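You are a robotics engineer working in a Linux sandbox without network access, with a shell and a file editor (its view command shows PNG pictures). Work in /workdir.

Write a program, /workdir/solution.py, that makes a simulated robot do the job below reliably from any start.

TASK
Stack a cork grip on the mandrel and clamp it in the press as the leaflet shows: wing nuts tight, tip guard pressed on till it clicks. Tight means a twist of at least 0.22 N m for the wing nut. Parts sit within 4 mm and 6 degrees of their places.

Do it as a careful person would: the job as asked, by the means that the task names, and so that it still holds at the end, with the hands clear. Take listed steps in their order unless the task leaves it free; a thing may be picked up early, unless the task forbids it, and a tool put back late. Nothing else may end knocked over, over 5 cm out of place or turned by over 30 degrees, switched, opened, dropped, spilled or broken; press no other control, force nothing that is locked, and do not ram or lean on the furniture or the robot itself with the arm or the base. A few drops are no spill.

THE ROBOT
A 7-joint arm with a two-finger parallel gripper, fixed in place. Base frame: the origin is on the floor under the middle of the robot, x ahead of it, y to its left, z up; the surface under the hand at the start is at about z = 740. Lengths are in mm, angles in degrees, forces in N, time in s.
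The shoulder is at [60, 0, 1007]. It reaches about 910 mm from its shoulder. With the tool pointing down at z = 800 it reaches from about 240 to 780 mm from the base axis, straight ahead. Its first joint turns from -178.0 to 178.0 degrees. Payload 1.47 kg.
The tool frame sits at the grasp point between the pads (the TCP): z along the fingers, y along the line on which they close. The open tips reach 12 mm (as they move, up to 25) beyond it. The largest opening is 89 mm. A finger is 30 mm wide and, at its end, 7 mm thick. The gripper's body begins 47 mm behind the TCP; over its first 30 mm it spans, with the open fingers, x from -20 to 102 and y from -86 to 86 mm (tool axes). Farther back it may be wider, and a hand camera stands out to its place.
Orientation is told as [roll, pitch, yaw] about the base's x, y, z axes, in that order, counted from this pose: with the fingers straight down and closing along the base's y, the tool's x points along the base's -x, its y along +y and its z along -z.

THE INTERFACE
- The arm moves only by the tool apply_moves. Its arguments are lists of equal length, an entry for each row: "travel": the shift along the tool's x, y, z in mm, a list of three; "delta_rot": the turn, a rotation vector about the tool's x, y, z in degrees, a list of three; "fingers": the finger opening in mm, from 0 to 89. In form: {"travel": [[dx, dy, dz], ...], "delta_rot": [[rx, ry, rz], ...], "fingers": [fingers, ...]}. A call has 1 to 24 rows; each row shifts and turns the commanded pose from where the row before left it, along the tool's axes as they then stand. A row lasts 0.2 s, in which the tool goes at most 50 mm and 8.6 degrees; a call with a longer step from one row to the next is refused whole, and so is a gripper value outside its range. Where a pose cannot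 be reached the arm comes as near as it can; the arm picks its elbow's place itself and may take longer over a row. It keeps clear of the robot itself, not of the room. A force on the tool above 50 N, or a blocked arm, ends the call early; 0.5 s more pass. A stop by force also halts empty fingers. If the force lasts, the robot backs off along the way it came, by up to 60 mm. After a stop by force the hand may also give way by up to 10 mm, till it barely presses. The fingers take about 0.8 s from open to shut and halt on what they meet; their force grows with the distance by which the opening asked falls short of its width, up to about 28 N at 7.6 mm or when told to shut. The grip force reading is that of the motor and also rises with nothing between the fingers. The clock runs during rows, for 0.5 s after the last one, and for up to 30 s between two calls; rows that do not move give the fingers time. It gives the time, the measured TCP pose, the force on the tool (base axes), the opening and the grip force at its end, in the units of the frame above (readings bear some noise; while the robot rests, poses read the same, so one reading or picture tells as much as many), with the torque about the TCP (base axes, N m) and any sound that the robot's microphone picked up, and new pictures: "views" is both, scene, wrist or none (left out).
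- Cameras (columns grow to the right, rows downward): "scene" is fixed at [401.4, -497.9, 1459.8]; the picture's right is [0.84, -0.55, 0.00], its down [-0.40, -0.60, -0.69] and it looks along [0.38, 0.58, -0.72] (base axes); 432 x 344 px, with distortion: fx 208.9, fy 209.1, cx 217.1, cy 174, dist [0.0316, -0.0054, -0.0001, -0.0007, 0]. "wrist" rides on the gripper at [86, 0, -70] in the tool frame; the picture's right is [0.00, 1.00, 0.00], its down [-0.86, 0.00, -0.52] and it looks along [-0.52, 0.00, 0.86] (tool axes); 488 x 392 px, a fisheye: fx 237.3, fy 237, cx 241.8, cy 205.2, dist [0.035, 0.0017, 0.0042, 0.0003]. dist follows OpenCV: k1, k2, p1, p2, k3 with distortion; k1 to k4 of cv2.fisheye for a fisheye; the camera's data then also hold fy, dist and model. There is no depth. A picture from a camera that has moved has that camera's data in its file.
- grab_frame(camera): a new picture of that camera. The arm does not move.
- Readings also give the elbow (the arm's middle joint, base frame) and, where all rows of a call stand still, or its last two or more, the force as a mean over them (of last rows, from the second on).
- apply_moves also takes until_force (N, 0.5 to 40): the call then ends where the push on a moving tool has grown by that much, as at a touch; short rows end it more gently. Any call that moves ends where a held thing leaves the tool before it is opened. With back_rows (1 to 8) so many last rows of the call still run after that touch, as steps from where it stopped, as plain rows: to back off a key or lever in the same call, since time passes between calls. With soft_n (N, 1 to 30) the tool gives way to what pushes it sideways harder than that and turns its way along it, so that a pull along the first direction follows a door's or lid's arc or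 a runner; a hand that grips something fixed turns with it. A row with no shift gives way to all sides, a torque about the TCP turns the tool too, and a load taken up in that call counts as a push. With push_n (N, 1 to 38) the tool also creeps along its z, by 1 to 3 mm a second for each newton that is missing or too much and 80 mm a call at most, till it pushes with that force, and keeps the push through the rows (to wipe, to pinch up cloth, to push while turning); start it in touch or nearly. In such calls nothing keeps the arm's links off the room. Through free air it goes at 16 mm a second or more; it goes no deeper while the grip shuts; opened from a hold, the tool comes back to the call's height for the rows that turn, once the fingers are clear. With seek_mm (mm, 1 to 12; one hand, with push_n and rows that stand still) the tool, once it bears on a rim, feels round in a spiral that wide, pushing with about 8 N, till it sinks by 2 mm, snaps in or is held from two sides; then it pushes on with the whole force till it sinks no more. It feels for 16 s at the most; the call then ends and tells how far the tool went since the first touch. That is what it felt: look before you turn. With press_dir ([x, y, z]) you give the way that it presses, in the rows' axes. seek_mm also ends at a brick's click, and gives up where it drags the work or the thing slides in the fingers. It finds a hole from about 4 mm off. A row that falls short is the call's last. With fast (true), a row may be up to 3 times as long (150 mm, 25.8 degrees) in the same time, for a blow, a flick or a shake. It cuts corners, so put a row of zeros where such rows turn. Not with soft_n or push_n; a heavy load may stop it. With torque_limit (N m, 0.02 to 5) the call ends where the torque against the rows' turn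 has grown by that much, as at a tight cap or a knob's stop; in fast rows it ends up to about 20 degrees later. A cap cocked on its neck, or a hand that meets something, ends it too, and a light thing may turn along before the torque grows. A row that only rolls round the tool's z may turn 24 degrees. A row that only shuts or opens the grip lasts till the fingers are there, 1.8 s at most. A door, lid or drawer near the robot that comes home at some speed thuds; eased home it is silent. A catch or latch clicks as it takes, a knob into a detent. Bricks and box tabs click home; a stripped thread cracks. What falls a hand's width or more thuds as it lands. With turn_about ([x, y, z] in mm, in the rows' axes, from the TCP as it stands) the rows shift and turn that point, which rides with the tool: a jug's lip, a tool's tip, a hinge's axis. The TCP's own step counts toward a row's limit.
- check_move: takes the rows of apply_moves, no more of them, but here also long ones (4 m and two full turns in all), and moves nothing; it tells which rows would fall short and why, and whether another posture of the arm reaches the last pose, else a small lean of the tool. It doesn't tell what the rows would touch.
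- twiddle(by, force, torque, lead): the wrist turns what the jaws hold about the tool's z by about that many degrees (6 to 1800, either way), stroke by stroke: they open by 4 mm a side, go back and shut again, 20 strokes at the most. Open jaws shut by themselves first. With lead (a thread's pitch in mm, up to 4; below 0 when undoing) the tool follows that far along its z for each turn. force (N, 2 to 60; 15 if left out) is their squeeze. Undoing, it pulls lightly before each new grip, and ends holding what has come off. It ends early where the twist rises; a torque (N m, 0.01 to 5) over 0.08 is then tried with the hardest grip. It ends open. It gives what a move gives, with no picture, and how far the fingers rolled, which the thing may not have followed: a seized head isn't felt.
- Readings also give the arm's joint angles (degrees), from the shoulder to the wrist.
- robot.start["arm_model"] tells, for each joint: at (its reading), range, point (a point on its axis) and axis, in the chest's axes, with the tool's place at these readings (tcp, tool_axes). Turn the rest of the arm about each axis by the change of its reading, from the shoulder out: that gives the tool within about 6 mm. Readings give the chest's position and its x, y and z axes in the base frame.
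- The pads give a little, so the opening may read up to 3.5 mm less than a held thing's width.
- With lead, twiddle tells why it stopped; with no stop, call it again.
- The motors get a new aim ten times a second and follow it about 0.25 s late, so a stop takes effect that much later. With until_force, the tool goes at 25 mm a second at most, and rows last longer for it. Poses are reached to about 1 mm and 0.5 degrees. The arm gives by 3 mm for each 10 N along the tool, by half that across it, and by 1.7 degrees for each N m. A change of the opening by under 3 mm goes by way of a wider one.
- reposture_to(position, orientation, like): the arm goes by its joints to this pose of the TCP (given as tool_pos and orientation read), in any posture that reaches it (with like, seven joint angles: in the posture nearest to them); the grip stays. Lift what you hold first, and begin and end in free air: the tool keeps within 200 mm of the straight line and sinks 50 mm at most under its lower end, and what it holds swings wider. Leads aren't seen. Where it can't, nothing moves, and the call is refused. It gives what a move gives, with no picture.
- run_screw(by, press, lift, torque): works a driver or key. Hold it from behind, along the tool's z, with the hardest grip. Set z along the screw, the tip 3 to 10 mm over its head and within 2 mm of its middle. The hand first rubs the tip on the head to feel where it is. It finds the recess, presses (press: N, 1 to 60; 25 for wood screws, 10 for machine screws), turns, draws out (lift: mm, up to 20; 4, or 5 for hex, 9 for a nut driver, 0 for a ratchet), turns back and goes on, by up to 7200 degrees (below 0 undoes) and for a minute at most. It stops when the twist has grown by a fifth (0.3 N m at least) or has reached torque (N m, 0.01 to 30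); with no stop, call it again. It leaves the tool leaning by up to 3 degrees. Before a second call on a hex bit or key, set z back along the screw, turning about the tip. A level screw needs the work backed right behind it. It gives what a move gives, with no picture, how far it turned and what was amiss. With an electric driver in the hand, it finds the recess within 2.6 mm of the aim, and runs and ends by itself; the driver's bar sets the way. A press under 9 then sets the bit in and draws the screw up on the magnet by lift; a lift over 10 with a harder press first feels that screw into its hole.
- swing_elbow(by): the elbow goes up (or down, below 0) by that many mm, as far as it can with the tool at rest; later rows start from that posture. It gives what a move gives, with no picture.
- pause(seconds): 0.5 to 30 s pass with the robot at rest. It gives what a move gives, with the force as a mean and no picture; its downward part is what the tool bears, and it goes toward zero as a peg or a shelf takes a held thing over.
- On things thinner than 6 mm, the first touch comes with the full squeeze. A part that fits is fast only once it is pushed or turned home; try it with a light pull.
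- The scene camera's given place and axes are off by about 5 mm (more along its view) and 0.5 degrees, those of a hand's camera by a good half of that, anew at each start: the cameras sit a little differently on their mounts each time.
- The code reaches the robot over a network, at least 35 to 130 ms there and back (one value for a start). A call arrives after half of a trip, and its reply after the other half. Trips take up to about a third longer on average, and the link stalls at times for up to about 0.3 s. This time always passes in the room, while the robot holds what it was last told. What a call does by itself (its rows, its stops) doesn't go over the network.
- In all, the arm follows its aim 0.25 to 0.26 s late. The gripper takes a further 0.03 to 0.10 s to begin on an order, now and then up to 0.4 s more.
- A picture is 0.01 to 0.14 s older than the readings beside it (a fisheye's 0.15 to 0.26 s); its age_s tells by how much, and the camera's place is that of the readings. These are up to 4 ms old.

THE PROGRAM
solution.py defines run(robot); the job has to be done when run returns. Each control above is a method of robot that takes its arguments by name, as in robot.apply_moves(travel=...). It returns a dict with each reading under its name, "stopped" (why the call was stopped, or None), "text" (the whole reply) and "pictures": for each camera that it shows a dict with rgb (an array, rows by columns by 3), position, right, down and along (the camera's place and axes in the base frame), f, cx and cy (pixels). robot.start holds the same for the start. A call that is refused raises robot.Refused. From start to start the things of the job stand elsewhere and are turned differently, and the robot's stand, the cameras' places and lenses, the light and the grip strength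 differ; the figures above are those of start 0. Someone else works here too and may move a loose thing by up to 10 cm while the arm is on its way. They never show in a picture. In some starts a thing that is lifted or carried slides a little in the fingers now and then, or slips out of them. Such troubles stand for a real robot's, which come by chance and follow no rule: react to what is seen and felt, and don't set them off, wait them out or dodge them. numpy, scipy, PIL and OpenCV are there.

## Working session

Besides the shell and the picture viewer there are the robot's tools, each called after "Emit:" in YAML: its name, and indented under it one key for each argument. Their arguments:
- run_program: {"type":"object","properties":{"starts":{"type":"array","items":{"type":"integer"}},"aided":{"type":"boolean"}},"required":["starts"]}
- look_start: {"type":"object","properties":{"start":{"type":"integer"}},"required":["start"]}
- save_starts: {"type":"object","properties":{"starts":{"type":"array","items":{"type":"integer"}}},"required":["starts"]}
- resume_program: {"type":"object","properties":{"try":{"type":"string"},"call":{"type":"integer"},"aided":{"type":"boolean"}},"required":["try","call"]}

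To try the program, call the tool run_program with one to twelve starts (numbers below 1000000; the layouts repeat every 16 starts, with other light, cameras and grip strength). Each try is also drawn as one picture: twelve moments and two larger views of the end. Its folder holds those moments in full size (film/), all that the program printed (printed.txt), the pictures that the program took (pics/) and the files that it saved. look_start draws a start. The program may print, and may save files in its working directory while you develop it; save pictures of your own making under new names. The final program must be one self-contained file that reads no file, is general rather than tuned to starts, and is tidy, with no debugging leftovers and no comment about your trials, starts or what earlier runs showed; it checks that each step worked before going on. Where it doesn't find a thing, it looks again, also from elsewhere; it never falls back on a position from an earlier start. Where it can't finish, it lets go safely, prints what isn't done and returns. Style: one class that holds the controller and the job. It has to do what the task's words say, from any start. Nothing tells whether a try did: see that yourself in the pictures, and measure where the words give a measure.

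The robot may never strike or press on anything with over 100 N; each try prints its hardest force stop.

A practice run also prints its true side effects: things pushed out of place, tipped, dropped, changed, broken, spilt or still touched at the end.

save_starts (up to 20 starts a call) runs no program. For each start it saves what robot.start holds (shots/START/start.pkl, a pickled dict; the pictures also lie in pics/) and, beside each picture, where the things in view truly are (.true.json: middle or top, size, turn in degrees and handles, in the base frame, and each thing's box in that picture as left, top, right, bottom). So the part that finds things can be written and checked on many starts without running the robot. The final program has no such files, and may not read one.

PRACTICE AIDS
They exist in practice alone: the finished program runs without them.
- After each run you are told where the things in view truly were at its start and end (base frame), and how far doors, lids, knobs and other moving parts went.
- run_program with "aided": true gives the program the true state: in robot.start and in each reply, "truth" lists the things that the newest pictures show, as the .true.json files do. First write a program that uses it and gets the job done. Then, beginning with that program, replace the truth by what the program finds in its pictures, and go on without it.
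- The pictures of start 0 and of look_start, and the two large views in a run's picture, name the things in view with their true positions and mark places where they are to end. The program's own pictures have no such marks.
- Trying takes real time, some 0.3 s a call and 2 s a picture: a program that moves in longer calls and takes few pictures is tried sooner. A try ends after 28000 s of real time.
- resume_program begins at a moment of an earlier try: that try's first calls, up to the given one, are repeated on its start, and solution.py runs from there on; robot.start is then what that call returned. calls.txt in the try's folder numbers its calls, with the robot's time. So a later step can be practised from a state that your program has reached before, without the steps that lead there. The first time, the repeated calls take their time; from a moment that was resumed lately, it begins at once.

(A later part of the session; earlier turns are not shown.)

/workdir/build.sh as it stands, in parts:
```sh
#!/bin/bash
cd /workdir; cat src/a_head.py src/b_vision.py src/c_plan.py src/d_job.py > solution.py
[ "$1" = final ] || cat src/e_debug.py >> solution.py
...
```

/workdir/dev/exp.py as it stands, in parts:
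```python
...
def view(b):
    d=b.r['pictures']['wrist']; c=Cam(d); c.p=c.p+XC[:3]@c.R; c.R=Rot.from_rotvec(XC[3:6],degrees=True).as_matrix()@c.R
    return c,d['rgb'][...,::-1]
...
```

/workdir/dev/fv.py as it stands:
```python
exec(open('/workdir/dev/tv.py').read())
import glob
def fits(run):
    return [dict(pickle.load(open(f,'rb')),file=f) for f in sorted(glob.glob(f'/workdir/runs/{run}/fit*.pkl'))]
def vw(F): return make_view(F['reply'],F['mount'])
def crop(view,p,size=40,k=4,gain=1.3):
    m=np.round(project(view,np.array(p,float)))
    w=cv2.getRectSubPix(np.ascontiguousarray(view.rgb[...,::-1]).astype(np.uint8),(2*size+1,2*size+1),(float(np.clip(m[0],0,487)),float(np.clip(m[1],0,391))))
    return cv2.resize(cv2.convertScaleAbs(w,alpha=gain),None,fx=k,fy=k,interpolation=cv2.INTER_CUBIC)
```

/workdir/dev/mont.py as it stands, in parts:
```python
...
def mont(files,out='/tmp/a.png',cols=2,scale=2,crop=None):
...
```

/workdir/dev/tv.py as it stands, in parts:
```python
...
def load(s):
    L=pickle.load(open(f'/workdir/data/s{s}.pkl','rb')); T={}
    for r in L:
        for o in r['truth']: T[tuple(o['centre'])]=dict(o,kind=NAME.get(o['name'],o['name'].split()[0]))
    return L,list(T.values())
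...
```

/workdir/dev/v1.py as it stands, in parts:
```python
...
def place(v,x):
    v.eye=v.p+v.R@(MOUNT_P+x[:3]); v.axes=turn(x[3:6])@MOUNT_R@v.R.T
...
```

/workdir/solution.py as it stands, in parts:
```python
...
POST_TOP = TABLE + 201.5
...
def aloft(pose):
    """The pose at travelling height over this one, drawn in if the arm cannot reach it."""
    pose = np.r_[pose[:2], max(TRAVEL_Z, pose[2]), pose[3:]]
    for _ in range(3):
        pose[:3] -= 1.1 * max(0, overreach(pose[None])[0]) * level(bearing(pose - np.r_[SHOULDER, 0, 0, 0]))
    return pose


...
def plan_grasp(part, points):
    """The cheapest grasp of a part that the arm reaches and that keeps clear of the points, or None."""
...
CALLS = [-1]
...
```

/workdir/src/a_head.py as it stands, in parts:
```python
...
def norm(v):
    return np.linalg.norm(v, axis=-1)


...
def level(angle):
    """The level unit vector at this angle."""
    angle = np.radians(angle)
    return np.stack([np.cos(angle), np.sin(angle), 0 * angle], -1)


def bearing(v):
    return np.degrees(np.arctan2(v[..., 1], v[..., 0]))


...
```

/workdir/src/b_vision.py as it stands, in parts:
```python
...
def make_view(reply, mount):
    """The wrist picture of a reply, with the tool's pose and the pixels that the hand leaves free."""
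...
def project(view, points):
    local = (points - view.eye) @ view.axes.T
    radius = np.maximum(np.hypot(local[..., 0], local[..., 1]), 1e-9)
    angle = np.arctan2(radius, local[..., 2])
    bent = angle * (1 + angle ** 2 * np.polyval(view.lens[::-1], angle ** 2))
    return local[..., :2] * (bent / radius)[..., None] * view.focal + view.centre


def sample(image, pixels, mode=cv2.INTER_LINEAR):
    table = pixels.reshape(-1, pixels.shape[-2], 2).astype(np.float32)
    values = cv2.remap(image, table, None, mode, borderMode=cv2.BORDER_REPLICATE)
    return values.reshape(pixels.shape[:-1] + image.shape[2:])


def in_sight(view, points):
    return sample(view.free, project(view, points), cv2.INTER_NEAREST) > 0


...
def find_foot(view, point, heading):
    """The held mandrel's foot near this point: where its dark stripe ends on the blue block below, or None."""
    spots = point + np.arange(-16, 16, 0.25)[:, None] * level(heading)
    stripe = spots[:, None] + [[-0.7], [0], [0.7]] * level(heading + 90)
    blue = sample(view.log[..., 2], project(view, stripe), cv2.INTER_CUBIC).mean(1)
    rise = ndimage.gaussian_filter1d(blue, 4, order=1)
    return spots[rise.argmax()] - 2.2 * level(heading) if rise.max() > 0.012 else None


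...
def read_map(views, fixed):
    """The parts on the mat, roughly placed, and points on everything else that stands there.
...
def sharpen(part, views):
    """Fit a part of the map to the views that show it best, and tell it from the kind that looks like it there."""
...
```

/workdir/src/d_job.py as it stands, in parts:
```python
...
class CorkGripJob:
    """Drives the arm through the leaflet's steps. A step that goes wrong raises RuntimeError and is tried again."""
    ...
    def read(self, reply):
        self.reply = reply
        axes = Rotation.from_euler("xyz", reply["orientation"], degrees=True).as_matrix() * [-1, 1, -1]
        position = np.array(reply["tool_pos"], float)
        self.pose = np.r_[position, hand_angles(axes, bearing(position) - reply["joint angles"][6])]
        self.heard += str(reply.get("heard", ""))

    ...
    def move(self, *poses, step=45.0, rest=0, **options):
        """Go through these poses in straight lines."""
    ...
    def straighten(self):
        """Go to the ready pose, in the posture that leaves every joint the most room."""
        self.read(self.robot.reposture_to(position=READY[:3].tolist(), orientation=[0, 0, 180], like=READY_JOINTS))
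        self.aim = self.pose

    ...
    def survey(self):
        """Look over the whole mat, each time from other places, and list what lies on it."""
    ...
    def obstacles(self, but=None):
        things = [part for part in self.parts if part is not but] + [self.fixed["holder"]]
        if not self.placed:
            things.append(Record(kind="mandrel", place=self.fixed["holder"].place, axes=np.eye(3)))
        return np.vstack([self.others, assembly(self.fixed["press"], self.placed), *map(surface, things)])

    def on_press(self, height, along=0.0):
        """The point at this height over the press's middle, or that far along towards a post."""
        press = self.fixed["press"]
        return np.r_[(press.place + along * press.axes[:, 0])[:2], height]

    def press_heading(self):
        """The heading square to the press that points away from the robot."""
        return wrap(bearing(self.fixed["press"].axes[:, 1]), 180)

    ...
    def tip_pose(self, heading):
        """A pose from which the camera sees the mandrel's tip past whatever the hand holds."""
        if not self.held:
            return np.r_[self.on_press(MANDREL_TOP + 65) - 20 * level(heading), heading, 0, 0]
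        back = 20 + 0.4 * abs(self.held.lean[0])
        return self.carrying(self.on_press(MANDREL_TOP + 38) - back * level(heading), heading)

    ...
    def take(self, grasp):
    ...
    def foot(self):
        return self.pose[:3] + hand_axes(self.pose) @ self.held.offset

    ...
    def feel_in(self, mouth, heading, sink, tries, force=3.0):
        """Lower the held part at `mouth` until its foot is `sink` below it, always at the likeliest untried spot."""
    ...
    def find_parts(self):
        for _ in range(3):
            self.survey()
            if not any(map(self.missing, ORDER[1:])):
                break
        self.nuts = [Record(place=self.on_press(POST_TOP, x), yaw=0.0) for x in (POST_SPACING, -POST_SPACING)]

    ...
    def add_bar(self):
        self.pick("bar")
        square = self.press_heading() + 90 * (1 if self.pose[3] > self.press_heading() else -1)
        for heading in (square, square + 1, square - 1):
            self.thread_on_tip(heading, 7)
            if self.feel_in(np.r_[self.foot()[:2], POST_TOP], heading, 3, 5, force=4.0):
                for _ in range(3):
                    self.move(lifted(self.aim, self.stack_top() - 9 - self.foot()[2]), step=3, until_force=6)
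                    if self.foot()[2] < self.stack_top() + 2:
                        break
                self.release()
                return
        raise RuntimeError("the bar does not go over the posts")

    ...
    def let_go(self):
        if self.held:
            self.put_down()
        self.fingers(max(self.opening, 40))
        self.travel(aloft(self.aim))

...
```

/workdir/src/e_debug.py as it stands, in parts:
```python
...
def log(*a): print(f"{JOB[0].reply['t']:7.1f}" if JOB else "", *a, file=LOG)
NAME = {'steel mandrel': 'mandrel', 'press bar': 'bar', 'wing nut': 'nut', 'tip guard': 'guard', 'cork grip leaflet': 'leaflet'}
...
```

View /workdir/runs/033_start36/film.png

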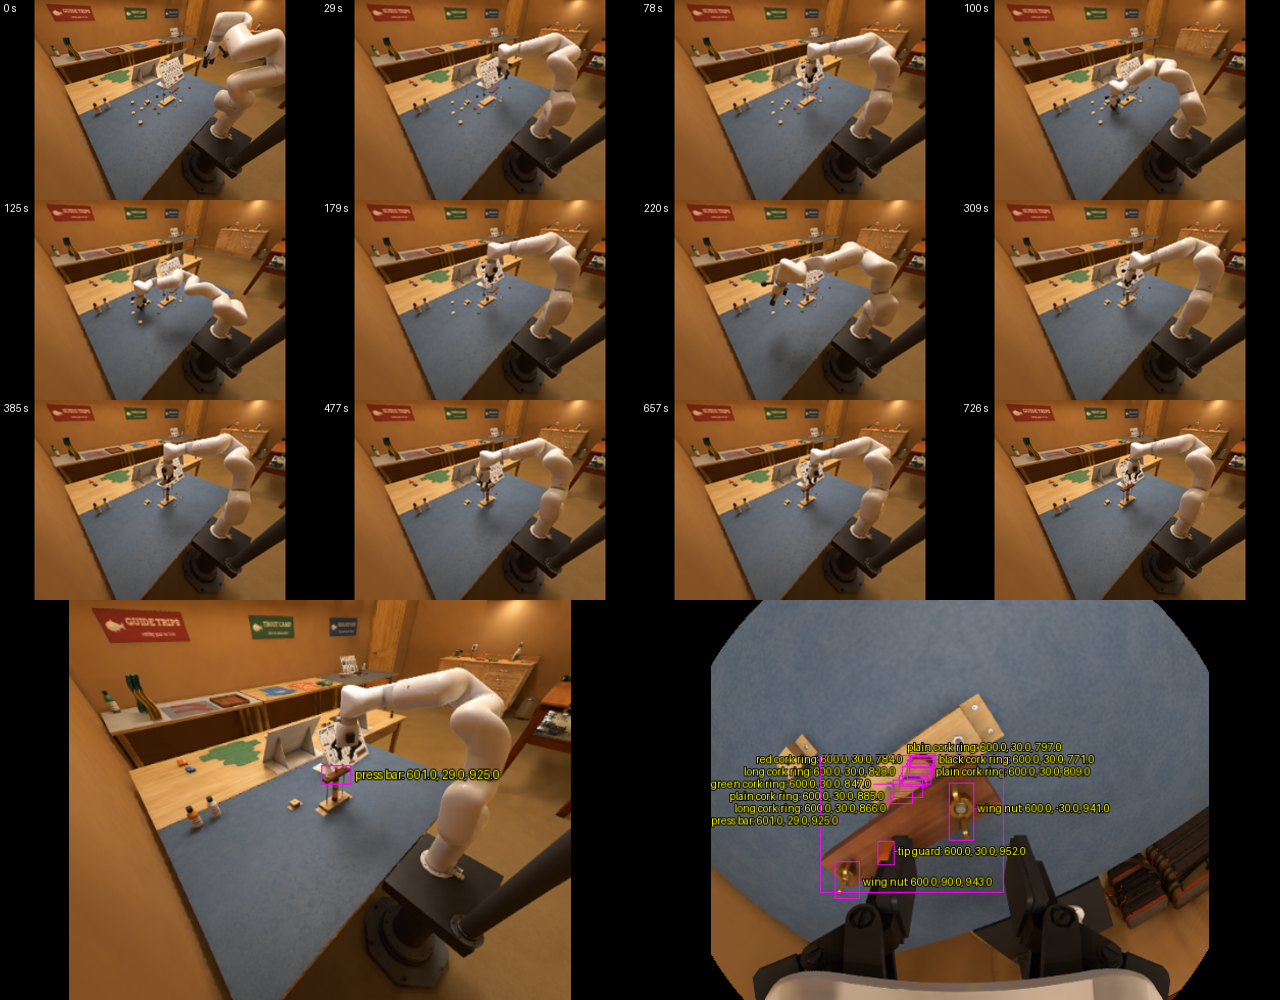

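```bash
cd /workdir; cat > /tmp/t.py <<'E'
exec(open('dev/fv.py').read())
def ff(view, point, heading,ch):
    spots = point + np.arange(-16, 16, 0.25)[:, None] * level(heading)
    blue = sample(view.log[..., ch], project(view, spots[:, None] + [[-0.7], [0], [0.7]] * level(heading + 90)), cv2.INTER_CUBIC)
    step = ndimage.gaussian_filter1d(blue.mean(1), 4, order=1)
    k=step.argmax(); s2=np.where(abs(np.arange(len(step))-k)>16,step,0).max()
    return '%5.1f %.3f %.3f'%((spots[k] - point)@level(heading)-2.2, step.max(), s2)
import os
for run in sorted(os.listdir('runs')):
    if run<'031': continue
    for F in fits(run):
        if F['who']=='foot':
            v=vw(F); h=bearing(v.tool[:,0])
            print(run,'red',ff(v,F['place'],h,0),'blue',ff(v,F['place'],h,2))
E
python3 /tmp/t.py; sed -n '/> attempt bar/,/> attempt nut/p' runs/033_start38/log.txt | cut -c1-215 | grep "fit\|stopped\|feel_in\|gap 39\|gap 40" | grep -v "touch_down 2 " | cut -c1-200
```

```text
031_start16 red  -0.7 0.020 0.001 blue  -0.7 0.026 0.002
031_start17 red   0.6 0.021 0.001 blue   0.6 0.030 0.002
031_start18 red  -0.7 0.023 0.001 blue  -0.5 0.036 0.003
031_start19 red  -0.4 0.020 0.001 blue  -0.4 0.026 0.002
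032_start21 red   0.3 0.021 0.002 blue   0.3 0.029 0.001
032_start23 red  -0.7 0.022 0.002 blue  -0.7 0.030 0.003
032_start24 red  -0.2 0.019 0.000 blue  -0.4 0.034 0.002
032_start25 red   0.1 0.023 0.002 blue   0.1 0.032 0.003
032_start26 red   0.1 0.018 0.002 blue   0.1 0.027 0.001
032_start27 red  -0.7 0.013 0.002 blue  -0.7 0.024 0.002
032_start28 red   0.5 0.023 0.002 blue   0.5 0.030 0.002
032_start30 red  -0.4 0.015 0.003 blue  -0.4 0.019 0.003
033_start24 red   0.0 0.021 0.000 blue  -0.2 0.038 0.001
033_start27 red  -0.2 0.014 0.001 blue   0.1 0.024 0.002
033_start36 red  -0.4 0.027 0.002 blue  -0.4 0.040 0.003
033_start38 red  -0.7 0.022 0.001 blue  -0.7 0.033 0.001
  311.1   fit take bar [ 432.1 -270.6  740. ] d [-1.   1.7  0. ] [0.  0.  0.1] s 0.96 true ([433.0, -272.0, 747.0], [740.0, 755.0], 110.0, 0)
  315.4       take 1 [ 430.9 -270.1  765.3  -70.1   -0.2    0.1] err [-0.9  0.4  0.   0.2 -0.1  0.1] F [0.4, -0.1, 0.5] Tz -0.01 gap 40.0 j [-5, 22, -30]   
  317.1       take 6 [ 431.3 -268.8 1011.9  -70.2   -0.2    0.1] err [-0.8  1.8  1.9  0.1 -0.2  0.1] F [0.8, -0.3, -0.9] Tz -0.01 gap 40.0 j [1, -4, -36] foot [ 431.6 -269.6  986.6] 
  319.4       thread_on_tip 9 [ 600.    49.3 1017.5  -89.7   -0.    -0.1] err [ 0.1 -1.7 -0.8  0.2  0.2 -0.1] F [-0.6, -0.5, -1.5] Tz -0.03 gap 40.0 j [18, 13, -15] foot [600.   48.3 992.2] 
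  320.6       check_hold 3 [ 600.2   49.9 1017.4  -90.2   -0.1   -0.2] err [ 0.3 -1.1 -0.9 -0.3  0.1 -0.2] F [0.3, 0.9, -1.1] Tz -0.03 gap 40.0 j [18, 13, -15] foot [600.1  48.9 992.1] 
  320.6   fit slide bar [600.3  48.9 992.1] d [-0.  -0.2  0. ] [0. 0. 0.] s 0.87 true ([600.0, 47.0, 1000.0], [992.0, 1007.0], 90.0, 0)
  320.6 > feel_in [599.9  30.1 955. ] -89.89551972143724 7 3 real 449
  321.5       touch_down 1 [598.8  30.5 985.2 -90.2  -0.1  -0.2] err [-1.1 -0.5 -2.1 -0.3  0.1 -0.2] F [0.4, -0.7, -0.8] Tz -0.02 gap 40.0 j [17, 13, -15] foot [598.7  29.5 959.9] 
  324.3       touch_down 11 [600.7  30.9 968.7 -90.2  -0.2   0. ] err [ 0.8 -0.1 -1.6 -0.3 -0.   0. ] F [-0.4, 0.5, -0.4] Tz 0.01 gap 40.0 j [17, 14, -15] foot [600.7  30.  943.4] 
  324.3 < feel_in True
  324.3 > feel_in [600.7  30.  941.5] -89.89551972143724 3 5 real 464
  325.1       touch_down 1 [601.6  31.3 973.4 -90.2  -0.2   0. ] err [ 0.9  0.4 -0.4 -0.3 -0.   0. ] F [-0.2, 0.0, -0.4] Tz 0.02 gap 40.0 j [17, 14, -15] foot [601.6  30.4 948.1] 
  327.2       touch_down 9 [602.1  30.9 966.7 -89.7  -0.2   0. ] err [ 1.4 -0.   5.9  0.2  0.   0. ] F [0.1, -0.7, 0.1] Tz -0.03 gap 40.0 j [17, 14, -15] foot [602.1  30.  941.4] stopped in row 8: the
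  329.9       touch_down 7 [599.7  30.9 966.8 -90.2  -0.2   0.1] err [-0.7 -0.   6.  -0.3 -0.   0.1] F [-0.6, 0.2, 0.8] Tz -0.01 gap 40.0 j [17, 14, -15] foot [599.7  30.  941.5] stopped in row 6: the
  332.6       touch_down 7 [600.6  30.4 966.6 -89.7  -0.2   0. ] err [-0.3 -0.5  5.8  0.2  0.   0. ] F [-0.4, -0.6, 0.0] Tz 0.0 gap 40.0 j [17, 14, -15] foot [600.6  29.5 941.3] stopped in row 5: the 
  335.4       touch_down 7 [600.6  32.3 965.3 -89.9   0.1   0.1] err [-0.1  0.4  4.5 -0.   0.3  0.1] F [-0.6, -0.7, -1.1] Tz -0.02 gap 40.0 j [17, 14, -15] foot [600.6  31.3 940. ] stopped in row 6: t
  337.7       touch_down 6 [600.4  29.8 966.8 -89.9  -0.6  -0.1] err [-0.5  0.1  6.  -0.  -0.4 -0.1] F [0.0, 0.9, 0.5] Tz -0.02 gap 40.0 j [16, 14, -15] foot [600.4  29.1 941.5] stopped in row 4: the 
  338.4       feel_in 1 [601.   30.  980.9 -89.9  -0.6  -0.1] err [ 0.6  0.2  0.1 -0.   0.   0. ] F [0.5, 0.3, -0.9] Tz -0.02 gap 40.0 j [16, 14, -15] foot [601.   29.3 955.6] 
  338.4 < feel_in False
  339.2       thread_on_tip 1 [ 601.1   29.9 1009.8  -89.9   -0.5   -0.1] err [ 0.5  0.  -0.2  0.   0.1  0. ] F [-0.4, -0.1, -1.0] Tz -0.04 gap 40.0 j [16, 13, -15] foot [601.1  29.1 984.5] 
  339.9       thread_on_tip 1 [ 599.2   50.5 1018.7  -89.1    0.1    0. ] err [-0.3 -0.5  0.4 -0.2  0.3  0. ] F [0.0, 0.9, 0.3] Tz -0.01 gap 40.0 j [18, 13, -14] foot [599.2  49.5 993.4] 
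  341.1       check_hold 3 [ 600.    51.6 1018.7  -89.     0.1    0. ] err [ 0.5  0.6  0.4 -0.1  0.3  0. ] F [-0.2, -0.1, -0.5] Tz 0.04 gap 40.0 j [18, 13, -14] foot [600.   50.6 993.4] 
  341.1   fit slide bar [600.1  50.5 993.4] d [0.1 0.1 0. ] [0. 0. 0.] s 0.85 true ([600.0, 49.0, 1001.0], [992.0, 1009.0], 91.0, 1)
  341.1 > feel_in [599.9  30.1 955. ] -88.89551972143724 7 3 real 555
  342.0       touch_down 1 [599.9  31.4 986.8 -88.9  -0.3   0.3] err [-0.   0.4 -0.5 -0.  -0.1  0.3] F [-1.6, 0.3, -0.9] Tz 0.01 gap 40.0 j [16, 13, -15] foot [600.   30.5 961.5] 
  345.0       touch_down 12 [599.9  30.3 970.1 -89.   -0.3   0.3] err [-0.  -0.7 -0.2 -0.1 -0.1  0.3] F [0.9, -0.2, -1.1] Tz 0.04 gap 40.0 j [16, 14, -15] foot [600.   29.4 944.8] 
  345.0 < feel_in True
  345.0 > feel_in [600.   29.4 941.5] -88.89551972143724 3 5 real 569
  345.7       touch_down 1 [599.7  29.6 973.2 -89.   -0.3   0.3] err [-0.3 -0.7 -0.6 -0.1 -0.1  0.3] F [-0.4, 0.1, -0.4] Tz -0.04 gap 40.0 j [16, 14, -15] foot [599.8  28.7 947.9] 
  348.1       touch_down 9 [600.5  29.7 966.8 -88.9  -0.3   0.1] err [ 0.5 -0.6  6.  -0.  -0.1  0.1] F [0.4, 0.5, 0.3] Tz 0.03 gap 40.0 j [16, 14, -15] foot [600.6  28.8 941.5] stopped in row 9: the f
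  350.7       touch_down 7 [600.6  31.9 966.4 -88.9  -0.1  -0.1] err [ 0.8  1.1  5.6 -0.   0.1 -0.1] F [0.9, 0.6, 0.0] Tz 0.02 gap 40.0 j [16, 14, -14] foot [600.6  30.9 941.1] stopped in row 6: the f
  353.3       touch_down 7 [598.9  30.4 966.6 -88.9  -0.2  -0.1] err [-0.6 -0.2  5.8 -0.   0.  -0.1] F [-0.2, 0.3, 0.2] Tz 0.01 gap 40.0 j [16, 14, -14] foot [598.9  29.5 941.3] stopped in row 6: the 
  356.0       touch_down 7 [599.6  30.8 966.7 -88.9  -0.2  -0.1] err [-0.4  0.2  5.9 -0.   0.  -0.1] F [0.3, -0.6, -0.1] Tz -0.01 gap 40.0 j [16, 14, -14] foot [599.6  29.9 941.4] stopped in row 6: th
  358.7       touch_down 7 [601.2  30.7 966.8 -88.9  -0.1  -0.1] err [ 0.2  0.1  6.  -0.   0.1 -0.1] F [0.0, 0.2, 0.5] Tz -0.04 gap 40.0 j [16, 14, -14] foot [601.2  29.7 941.5] stopped in row 6: the 
  359.4       feel_in 1 [601.1  29.7 980.8 -88.9  -0.1   0. ] err [-0.1 -1.   0.   0.   0.   0.1] F [-1.0, 0.9, -0.9] Tz 0.0 gap 40.0 j [16, 14, -14] foot [601.1  28.7 955.5] 
  359.4 < feel_in False
  360.4       thread_on_tip 1 [ 601.3   29.9 1012.5  -88.9   -0.1    0.2] err [ 0.1 -0.5  2.5 -0.   0.   0.3] F [-1.2, -0.2, -1.1] Tz 0.01 gap 40.0 j [16, 13, -15] foot [601.4  29.  987.2] 
  361.2       thread_on_tip 1 [ 599.3   50.6 1018.8  -91.    -0.2    0. ] err [-1.  -0.4  0.5 -0.1 -0.   0. ] F [0.1, -0.3, -0.5] Tz 0.0 gap 40.0 j [18, 13, -14] foot [599.3  49.7 993.5] 
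  362.4       check_hold 3 [ 600.8   51.  1018.8  -90.9   -0.2    0. ] err [ 0.5 -0.   0.5 -0.   0.   0. ] F [0.6, 0.0, -0.4] Tz 0.0 gap 40.0 j [18, 13, -14] foot [600.8  50.1 993.5] 
  362.4   fit slide bar [600.9  49.8 993.5] d [0.3 0.1 0. ] [0. 0. 0.] s 0.88 true ([601.0, 48.0, 1001.0], [993.0, 1009.0], 89.0, 0)
  362.4 > feel_in [599.9  30.1 955. ] -90.89551972143724 7 3 real 645
  363.4       touch_down 1 [599.7  31.1 987.9 -90.9  -0.2   0.1] err [-0.3  0.1  0.6 -0.   0.   0.1] F [-0.4, -0.7, -0.6] Tz -0.02 gap 40.0 j [16, 13, -14] foot [599.7  30.2 962.6] 
  366.3       touch_down 12 [599.9  31.2 969.2 -90.9  -0.2   0. ] err [-0.1  0.2 -1.1 -0.   0.   0. ] F [0.0, 0.6, -0.9] Tz 0.05 gap 40.0 j [16, 14, -14] foot [599.9  30.3 943.9] 
  366.3 < feel_in True
  366.3 > feel_in [599.9  30.3 941.5] -90.89551972143724 3 5 real 655
  367.1       touch_down 1 [599.8  31.1 973.2 -90.9  -0.2   0.1] err [-0.1 -0.1 -0.6 -0.   0.   0.1] F [0.1, 0.1, -0.2] Tz 0.01 gap 40.0 j [16, 14, -14] foot [599.8  30.2 947.9] 
  369.4       touch_down 9 [599.8  32.3 961.8 -90.7  -0.2   0.1] err [-0.1  1.1  1.   0.2 -0.   0.1] F [2.3, 1.9, 1.6] Tz 0.1 gap 40.0 j [16, 14, -14] foot [599.8  31.4 936.5] 
  369.4 < feel_in True
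  372.0       add_bar 10 [599.9  32.1 941.5 -90.6  -0.3   0.2] err [ 0.   0.6  8.5  0.2 -0.1  0.2] F [-0.5, 0.4, 0.9] Tz 0.05 gap 40.0 j [16, 15, -14] foot [600.   31.2 916.2] stopped in row 10: the f
  377.4   fit <genexpr> bar [599.1  30.2 915.9] d [-0.8  0.1 -1.5] [0. 0. 0.] s 0.73 true ([600.0, 30.0, 924.0], [916.0, 931.0], 89.0, 0)
  377.4   fit <genexpr> top [599.2  29.1 919.1] d [-0.8 -1.   1.7] [0. 0. 0.] s 0.28 true None
```

```bash
cd /workdir; cat > /tmp/t.py <<'E'
exec(open('dev/fv.py').read())
import os
for run in sorted(os.listdir('runs')):
    if run<'031': continue
    tips=[];takes=[];bar=[]
    for F in fits(run):
        h=bearing(np.array(F['reply']['pictures']['wrist']['position'])-F['reply']['tool_pos'])
        if F['who']=='tip' and F['placed']>4 and F['out'] is not None: tips.append((F['out']-np.round(F['place'],-1))[0])
        if F['who']=='take' and F['true']:
            e=(F['out'][0]-F['true'][0])@level(h)
            (bar if F['kind']=='bar' else takes).append(e)
            if F['kind']=='bar': bar.append((F['place']-F['true'][0])@level(h))
    print(run,'mount',F['mount'],'tip %.1f'%np.mean(tips),'take %.1f +- %.1f'%(np.mean(takes),np.std(takes)),'bar(take,survey)',np.array(bar))
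E
python3 /tmp/t.py
```

```text
031_start16 mount [-0.08  1.35  0.01  0.11  0.12  0.25] tip -0.3 take -0.2 +- 0.3 bar(take,survey) [-0.27  0.98]
031_start17 mount [-3.21  0.25  0.89  0.16  0.04  0.26] tip -0.3 take -0.3 +- 0.4 bar(take,survey) [-0.82  0.15]
031_start18 mount [ 0.78 -0.72 -0.82  0.4   0.21  0.1 ] tip -0.7 take -0.6 +- 0.3 bar(take,survey) [-1.15 -0.35]
031_start19 mount [-1.7  -0.7  -4.71 -0.08 -0.14  0.14] tip -1.1 take -0.6 +- 0.4 bar(take,survey) [-2.    0.42  0.03  0.62]
032_start21 mount [-1.68 -0.89 -1.02 -0.2   0.1  -0.06] tip -1.0 take -0.5 +- 0.5 bar(take,survey) [-0.85 -0.48]
032_start23 mount [-0.67  4.15 -2.07 -0.26  0.19  0.31] tip -0.4 take -0.2 +- 0.3 bar(take,survey) [-0.26  0.11]
032_start24 mount [ 1.52  3.55 -3.4   0.08  0.17 -0.16] tip -0.6 take -0.2 +- 0.2 bar(take,survey) []
032_start25 mount [-4.02  1.76  4.96 -0.05  0.06 -0.11] tip -1.3 take -1.2 +- 0.4 bar(take,survey) [-0.79  0.52]
032_start26 mount [ 4.93 -0.9  -5.44 -0.36  0.21  0.04] tip -0.8 take -0.8 +- 0.4 bar(take,survey) [-0.39 -0.09]
032_start27 mount [ 2.01  2.38 -8.82 -0.36  0.04 -0.17] tip -0.6 take -0.5 +- 0.1 bar(take,survey) []
032_start28 mount [-0.91  1.9  -1.37 -0.17  0.13 -0.39] tip -0.3 take -0.4 +- 0.3 bar(take,survey) [-1.08  0.04 -0.97 -1.53]
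032_start30 mount [-3.69 -2.78 -1.49 -0.02 -0.15 -0.26] tip -0.4 take -0.3 +- 0.4 bar(take,survey) [ 0.13  0.52 -0.08 -0.05]
033_start24 mount [ 1.82  3.54 -3.53  0.14  0.17 -0.16] tip -0.4 take -0.1 +- 0.4 bar(take,survey) [-0.91 -1.09]
033_start27 mount [ 2.04  2.53 -8.88 -0.37  0.12 -0.17] tip -0.5 take -0.6 +- 0.4 bar(take,survey) [-0.95 -1.37]
033_start36 mount [-4.04 -1.44  3.05  0.18  0.02  0.02] tip -0.3 take 0.0 +- 0.4 bar(take,survey) [0.07 0.1 ]
033_start38 mount [-4.16  0.68 -1.05 -0.12 -0.03 -0.07] tip 0.4 take -0.7 +- 0.4 bar(take,survey) [-1.59  0.29]
```

```bash
cd /workdir; python3 - <<'E'
J='src/d_job.py'; V='src/b_vision.py'
def sub(f,a,b):
    s=open(f).read(); assert s.count(a)==1,(f,a,s.count(a)); open(f,'w').write(s.replace(a,b))
sub(V,'ends on the blue block below','ends on the block below')
sub(V,'rise.max() > 0.012','rise.max() > 0.008')
sub(J,'self.feel_in(np.r_[self.foot()[:2], POST_TOP], heading, 3, 5, force=4.0)','self.feel_in(self.on_press(POST_TOP), heading, 3, 10, force=4.0)')
E
./build.sh final; cp solution.py solution_ok_034.py; ./build.sh; cat >> solution.py <<'E'

def run(robot):
    JOB.append(CorkGripJob(robot)); j = JOB[0]
    j.straighten(); j.find_parts()
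    rng = np.random.default_rng(int(j.parts[0].place[0]))
    for part in list(j.parts):
        try:
            g = plan_grasp(part, j.obstacles(but=part))
            if not g: continue
            j.take(g)
        except RuntimeError as e:
            print(part.kind, e); j.let_go(); continue
        goal = aloft(j.tip_pose(j.press_heading())); w = j.held.width; j.held = None
        j.opening = w + 12
        j.move(goal)
    keep = []; _look = j.look
    def look(*a, **k):
        v = _look(*a, **k); keep.append({k: v for k, v in j.reply.items() if k != 'text'}); return v
    j.look = look
    j.survey(); j.survey()
    pickle.dump(dict(replies=keep, mount=j.mount, fixed=j.fixed), open('drop.pkl', 'wb'))
    pickle.dump({k: v for k, v in j.__dict__.items() if k not in ('robot', 'reply', 'troubles', 'look')}, open(f'state_0_{CALLS[0]}.pkl', 'wb'))
    T = {(o['name'], *np.round(np.array(o['centre']) / 8)): o for r in keep for o in r['truth']}
    print(' | '.join(f"{o['name'].split()[0]} {o['centre']} t{o['tilt']}" for o in T.values()).replace('.0', ''))
E
python3 -m py_compile solution.py
```

```text
1172 solution.py
1243 solution.py
```

Emit:
run_program:
  starts: [4,5,7,9]
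  aided: true

```text
start 4: the program ran to its end; ended at 300 s after 137 calls; force stops 0; side effects: none; picture: runs/034_start4/film.png
truly, at the start (base frame, mm): steel mandrel middle [731.0, 198.0, 851.0], turned 90.0 degrees; black cork ring middle [737.0, 54.0, 746.0], turned 54.0 degrees; red cork ring middle [609.0, 200.0, 746.0], turned 84.0 degrees; plain cork ring middle [705.0, 390.0, 746.0], turned 18.0 degrees; plain cork ring middle [501.0, -72.0, 746.0], turned 166.0 degrees; long cork ring middle [558.0, 409.0, 753.0], turned -69.0 degrees; green cork ring middle [540.0, 213.0, 746.0], turned 66.0 degrees; long cork ring middle [829.0, 320.0, 753.0], turned 61.0 degrees; plain cork ring middle [695.0, 298.0, 746.0], turned -13.0 degrees; red cork ring middle [585.0, -374.0, 746.0], turned 138.0 degrees; black cork ring middle [709.0, -29.0, 746.0], turned -108.0 degrees; press bar middle [692.0, -193.0, 747.0], turned 100.0 degrees; wing nut middle [494.0, 20.0, 750.0], turned -98.0 degrees; wing nut middle [529.0, -128.0, 750.0], turned 69.0 degrees; tip guard middle [620.0, -147.0, 749.0], turned 85.0 degrees
truly, at the end (base frame, mm): steel mandrel middle [731.0, 198.0, 851.0], turned 90.0 degrees; black cork ring middle [707.0, 59.0, 746.0], turned 32.0 degrees; red cork ring middle [639.0, 174.0, 746.0], turned 45.0 degrees; plain cork ring middle [669.0, 350.0, 746.0], turned -11.0 degrees; plain cork ring middle [525.0, -74.0, 746.0], turned -144.0 degrees; long cork ring middle [574.0, 381.0, 756.0], turned 35.0 degrees; green cork ring middle [551.0, 226.0, 746.0], turned -130.0 degrees; long cork ring middle [914.0, -36.0, 756.0], turned 89.0 degrees; plain cork ring middle [681.0, 275.0, 746.0], turned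 -141.0 degrees; red cork ring middle [436.0, -408.0, 746.0], turned 121.0 degrees; black cork ring middle [737.0, -95.0, 746.0], turned 158.0 degrees; press bar middle [691.0, -184.0, 747.0], turned 112.0 degrees; wing nut middle [495.0, 21.0, 750.0], turned -96.0 degrees; wing nut middle [591.0, -78.0, 749.0], turned 54.0 degrees; tip guard middle [603.0, -179.0, 748.0], turned 152.0 degrees; cork grip leaflet middle [880.0, -339.0, 873.0], turned -84.0 degrees
steel [731, 198, 851] t1 | black [707, 59, 746] t0 | red [639, 174, 746] t180 | plain [669, 350, 746] t0 | plain [525, -74, 746] t180 | long [574, 381, 756] t90 | green [551, 226, 746] t180 | long [914, -36, 756] t90 | plain [681, 275, 746] t180 | red [436, -408, 746] t180 | black [737, -95, 746] t180 | press [691, -184, 747] t180 | wing [495, 21, 750] t0 | wing [591, -78, 749] t126 | tip [603, -179, 748] t90 | cork [880, -339, 873] t0

start 5: the program ran to its end; ended at 298 s after 146 calls; force stops 0; side effects: none; picture: runs/034_start5/film.png
truly, at the start (base frame, mm): steel mandrel middle [731.0, 98.0, 851.0], turned 90.0 degrees; black cork ring middle [494.0, 293.0, 746.0], turned 136.0 degrees; red cork ring middle [589.0, -390.0, 746.0], turned -65.0 degrees; plain cork ring middle [711.0, 209.0, 746.0], turned 126.0 degrees; plain cork ring middle [674.0, -176.0, 746.0], turned -110.0 degrees; long cork ring middle [638.0, 165.0, 753.0], turned 15.0 degrees; green cork ring middle [799.0, -84.0, 746.0], turned 0.0 degrees; long cork ring middle [735.0, -34.0, 753.0], turned -71.0 degrees; plain cork ring middle [499.0, 83.0, 746.0], turned -154.0 degrees; red cork ring middle [536.0, -294.0, 746.0], turned -171.0 degrees; black cork ring middle [788.0, 151.0, 746.0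], turned -66.0 degrees; press bar middle [405.0, -162.0, 747.0], turned 133.0 degrees; wing nut middle [492.0, 17.0, 750.0], turned 110.0 degrees; wing nut middle [712.0, -117.0, 750.0], turned -58.0 degrees
truly, at the end (base frame, mm): steel mandrel middle [731.0, 98.0, 851.0], turned 90.0 degrees; black cork ring middle [474.0, 297.0, 746.0], turned 125.0 degrees; red cork ring middle [572.0, -402.0, 746.0], turned -67.0 degrees; plain cork ring middle [697.0, 182.0, 746.0], turned 105.0 degrees; plain cork ring middle [669.0, -167.0, 746.0], turned -122.0 degrees; long cork ring middle [642.0, 165.0, 753.0], turned 18.0 degrees; green cork ring middle [769.0, -117.0, 746.0], turned 12.0 degrees; long cork ring middle [728.0, -32.0, 753.0], turned -90.0 degrees; plain cork ring middle [505.0, 39.0, 746.0], turned 130.0 degrees; red cork ring middle [556.0, -326.0, 746.0], turned 177.0 degrees; black cork ring middle [720.0, 201.0, 753.0], turned 66.0 degrees; press bar middle [412.0, -159.0, 747.0], turned 152.0 degrees; wing nut middle [492.0, 17.0, 750.0], turned 110.0 degrees; wing nut middle [671.0, -89.0, 746.0], turned 103.0 degrees; tip guard middle [652.0, -99.0, 748.0], turned -167.0 degrees; cork grip leaflet middle [881.0, -390.0, 873.0], turned -87.0 degrees
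nut the fingers met something over the nut part
steel [731, 98, 851] t1 | black [474, 297, 746] t0 | red [572, -402, 746] t0 | plain [697, 182, 746] t0 | plain [669, -167, 746] t0 | long [642, 165, 753] t0 | green [769, -117, 746] t0 | long [728, -32, 753] t180 | plain [505, 39, 746] t180 | red [556, -326, 746] t180 | black [720, 201, 753] t26 | press [412, -159, 747] t0 | wing [492, 17, 750] t0 | wing [671, -89, 746] t120 | tip [652, -99, 748] t90 | cork [881, -390, 873] t0 | epoxy [940, 430, 800] t0

start 7: the program ran to its end; ended at 279 s after 142 calls; force stops 0; side effects: none; picture: runs/034_start7/film.png
truly, at the start (base frame, mm): steel mandrel middle [731.0, 248.0, 851.0], turned 90.0 degrees; black cork ring middle [510.0, 84.0, 746.0], turned 156.0 degrees; red cork ring middle [511.0, 158.0, 746.0], turned 82.0 degrees; plain cork ring middle [569.0, 374.0, 746.0], turned -27.0 degrees; plain cork ring middle [522.0, 13.0, 746.0], turned 166.0 degrees; long cork ring middle [661.0, 252.0, 753.0], turned -159.0 degrees; green cork ring middle [791.0, 163.0, 746.0], turned 94.0 degrees; long cork ring middle [529.0, 218.0, 753.0], turned -38.0 degrees; plain cork ring middle [694.0, 152.0, 746.0], turned 44.0 degrees; red cork ring middle [462.0, -30.0, 746.0], turned -103.0 degrees; black cork ring middle [723.0, -29.0, 746.0], turned 62.0 degrees; press bar middle [520.0, -181.0, 747.0], turned 89.0 degrees; wing nut middle [603.0, 287.0, 750.0], turned -139.0 degrees; wing nut middle [605.0, -70.0, 750.0], turned 157.0 degrees; tip guard middle [456.0, 127.0, 749.0], turned 141.0 degrees
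truly, at the end (base frame, mm): steel mandrel middle [731.0, 248.0, 851.0], turned 90.0 degrees; black cork ring middle [535.0, 100.0, 746.0], turned 159.0 degrees; red cork ring middle [511.0, 152.0, 746.0], turned 98.0 degrees; plain cork ring middle [566.0, 373.0, 746.0], turned -25.0 degrees; plain cork ring middle [528.0, 20.0, 746.0], turned 160.0 degrees; long cork ring middle [662.0, 254.0, 753.0], turned 175.0 degrees; green cork ring middle [789.0, 204.0, 746.0], turned -134.0 degrees; long cork ring middle [476.0, 170.0, 756.0], turned -161.0 degrees; plain cork ring middle [664.0, 140.0, 746.0], turned 45.0 degrees; red cork ring middle [462.0, -31.0, 746.0], turned -129.0 degrees; black cork ring middle [707.0, -46.0, 746.0], turned -19.0 degrees; press bar middle [518.0, -180.0, 747.0], turned 91.0 degrees; wing nut middle [534.0, 311.0, 750.0], turned -81.0 degrees; wing nut middle [602.0, -61.0, 750.0], turned 177.0 degrees; tip guard middle [481.0, 132.0, 748.0], turned 110.0 degrees; cork grip leaflet middle [810.0, -298.0, 873.0], turned -92.0 degrees
steel [731, 248, 851] t1 | black [535, 100, 746] t0 | red [511, 152, 746] t0 | plain [566, 373, 746] t0 | plain [528, 20, 746] t0 | long [662, 254, 753] t0 | green [789, 204, 746] t180 | long [476, 170, 756] t90 | plain [664, 140, 746] t0 | red [462, -31, 746] t0 | black [707, -46, 746] t180 | press [518, -180, 747] t0 | wing [534, 311, 750] t0 | wing [602, -61, 750] t0 | tip [481, 132, 748] t90 | cork [810, -298, 873] t0

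start 9: the program ran to its end; ended at 286 s after 141 calls; force stops 0; side effects: none; picture: runs/034_start9/film.png
truly, at the start (base frame, mm): steel mandrel middle [731.0, 148.0, 851.0], turned 90.0 degrees; black cork ring middle [474.0, 299.0, 746.0], turned 47.0 degrees; red cork ring middle [736.0, -362.0, 746.0], turned 13.0 degrees; plain cork ring middle [474.0, -134.0, 746.0], turned 176.0 degrees; plain cork ring middle [418.0, 90.0, 746.0], turned 92.0 degrees; long cork ring middle [491.0, 195.0, 753.0], turned -9.0 degrees; green cork ring middle [536.0, -188.0, 746.0], turned -138.0 degrees; long cork ring middle [749.0, 40.0, 753.0], turned -118.0 degrees; plain cork ring middle [540.0, 383.0, 746.0], turned 88.0 degrees; red cork ring middle [652.0, -362.0, 746.0], turned 119.0 degrees; black cork ring middle [806.0, -23.0, 746.0], turned 1.0 degrees; press bar middle [718.0, -139.0, 747.0], turned 66.0 degrees; wing nut middle [570.0, 171.0, 750.0], turned -53.0 degrees; wing nut middle [434.0, -444.0, 750.0], turned 137.0 degrees; tip guard middle [736.0, -25.0, 749.0], turned -42.0 degrees
truly, at the end (base frame, mm): steel mandrel middle [731.0, 148.0, 851.0], turned 90.0 degrees; black cork ring middle [563.0, 322.0, 746.0], turned 33.0 degrees; red cork ring middle [701.0, -291.0, 746.0], turned -30.0 degrees; plain cork ring middle [474.0, -127.0, 746.0], turned 156.0 degrees; plain cork ring middle [477.0, 39.0, 746.0], turned 63.0 degrees; long cork ring middle [488.0, 191.0, 753.0], turned -39.0 degrees; green cork ring middle [538.0, -182.0, 746.0], turned -139.0 degrees; long cork ring middle [658.0, -20.0, 756.0], turned -113.0 degrees; plain cork ring middle [541.0, 345.0, 746.0], turned 65.0 degrees; red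 cork ring middle [598.0, -339.0, 746.0], turned 116.0 degrees; black cork ring middle [769.0, -28.0, 746.0], turned 5.0 degrees; press bar middle [708.0, -135.0, 747.0], turned 68.0 degrees; wing nut middle [572.0, 168.0, 750.0], turned -53.0 degrees; wing nut middle [435.0, -439.0, 750.0], turned 142.0 degrees; tip guard middle [685.0, -68.0, 748.0], turned -36.0 degrees; cork grip leaflet middle [909.0, -355.0, 873.0], turned -90.0 degrees
steel [731, 148, 851] t1 | black [563, 322, 746] t0 | red [701, -291, 746] t180 | plain [474, -127, 746] t0 | plain [477, 39, 746] t0 | long [488, 191, 753] t0 | green [538, -182, 746] t0 | long [658, -20, 756] t90 | plain [541, 345, 746] t0 | red [598, -339, 746] t0 | black [769, -28, 746] t0 | press [708, -135, 747] t0 | wing [572, 168, 750] t0 | wing [435, -439, 750] t0 | tip [685, -68, 748] t90 | cork [909, -355, 873] t0
```

```bash
cd /workdir; cat > dev/dv.py <<'E'
exec(open('/workdir/dev/fv.py').read())
def drop(s, run='034'):
    D=pickle.load(open(f'/workdir/runs/{run}_start{s}/drop.pkl','rb'))
    V=[make_view(r,D['mount']) for r in D['replies']]
    T=list({(o['name'],*np.round(np.array(o['centre'])/8)):dict(o,kind=NAME.get(o['name'],o['name'].split()[0])) for r in D['replies'] for o in r['truth']}.values())
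    return D,V,T
E
cat > /tmp/t.py <<'E'
exec(open('dev/dv.py').read())
I=[]
for s in (4,5,7,9):
    D,V,T=drop(s)
    parts,_=read_map(V[:9],D['fixed'])
    for o in T:
        if 45<o['tilt']<150:
            c=np.array(o['centre']); vs=[v for v in V[:9] if in_sight(v,c+18*level(np.arange(0,360,60))).all()]
            vs=sorted(vs,key=lambda v:norm((v.eye-c)[:2]))[:3]
            for v in vs: I.append(crop(v,c,size=19,k=4))
            p=min(parts,key=lambda p:norm(p.place[:2]-c[:2])); k0=p.kind; d=norm(p.place[:2]-c[:2]); sharpen(p,V[:9])
            print(s,o['kind'],o['centre'],o['yaw'],o['tilt'],o.get('size'),'map',k0,round(d,1),'->',p.kind,round(p.strength,2))
mont(I,cols=6,scale=1)
E
python3 /tmp/t.py
```

```text
4 long [574.0, 381.0, 756.0] 35.0 90 [32.0, 32.0, 25.0] map plain 2.2 -> long 0.62
4 long [914.0, -36.0, 756.0] 89.0 90 [32.0, 32.0, 25.0] map plain 2.0 -> long 0.62
4 nut [591.0, -78.0, 749.0] 54.0 126 [39.0, 16.0, 20.0] map plain 67.1 -> plain 0.9
4 guard [603.0, -179.0, 748.0] 152.0 90 [16.0, 16.0, 18.0] map guard 0.4 -> guard 0.92
5 nut [671.0, -89.0, 746.0] 103.0 120 [39.0, 16.0, 20.0] map nut 7.7 -> nut 0.68
5 guard [652.0, -99.0, 748.0] -167.0 90 [16.0, 16.0, 18.0] map guard 9.5 -> guard 0.85
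7 long [476.0, 170.0, 756.0] -161.0 90 [32.0, 32.0, 25.0] map plain 2.0 -> long 0.64
7 guard [481.0, 132.0, 748.0] 110.0 90 [16.0, 16.0, 18.0] map red 1.0 -> red 0.74
9 long [658.0, -20.0, 756.0] -113.0 90 [32.0, 32.0, 25.0] map plain 2.8 -> long 0.68
9 guard [685.0, -68.0, 748.0] -36.0 90 [16.0, 16.0, 18.0] map guard 0.3 -> guard 1.02
```

View /tmp/a.png

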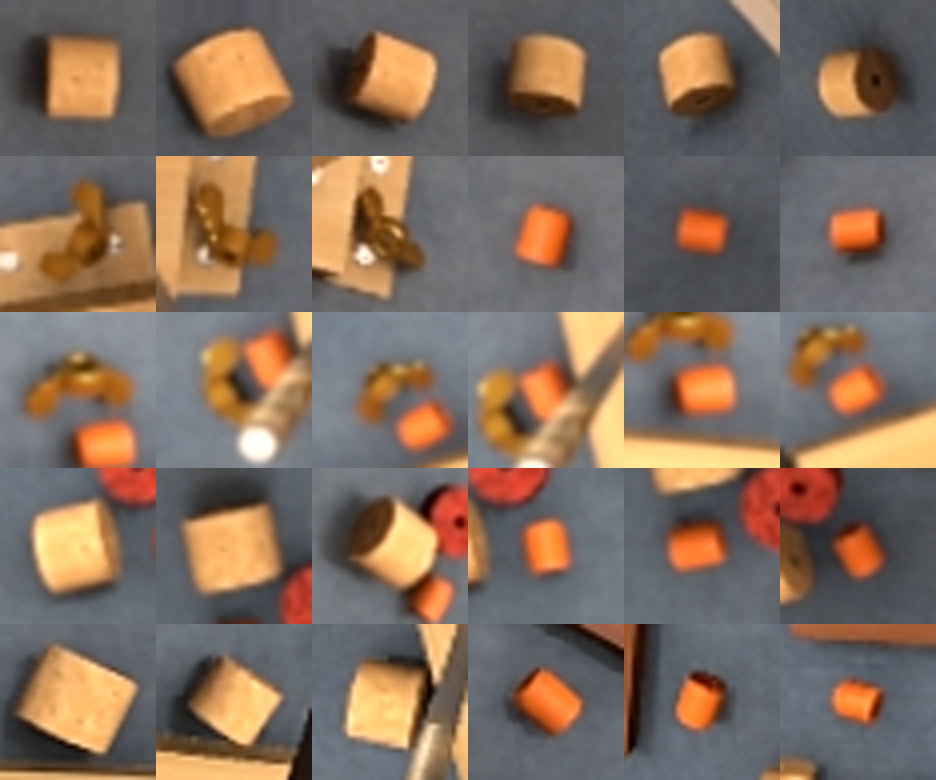

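```bash
cd /workdir && ls && cat build.sh && ./build.sh final && cmp solution.py solution_ok_034.py && wc -l solution.py src/*.py
```

```text
__pycache__
build.sh
data
dev
exp
mkexp.sh
pics
runs
shots
solution.py
solution_ok_034.py
src
src_026
src_029
start0
#!/bin/bash
cd /workdir; cat src/a_head.py src/b_vision.py src/c_plan.py src/d_job.py > solution.py
[ "$1" = final ] || cat src/e_debug.py >> solution.py
python3 -m py_compile solution.py && wc -l solution.py; rm -rf __pycache__
1172 solution.py
  1172 solution.py
   110 src/a_head.py
   349 src/b_vision.py
   145 src/c_plan.py
   568 src/d_job.py
    71 src/e_debug.py
  2415 total
```

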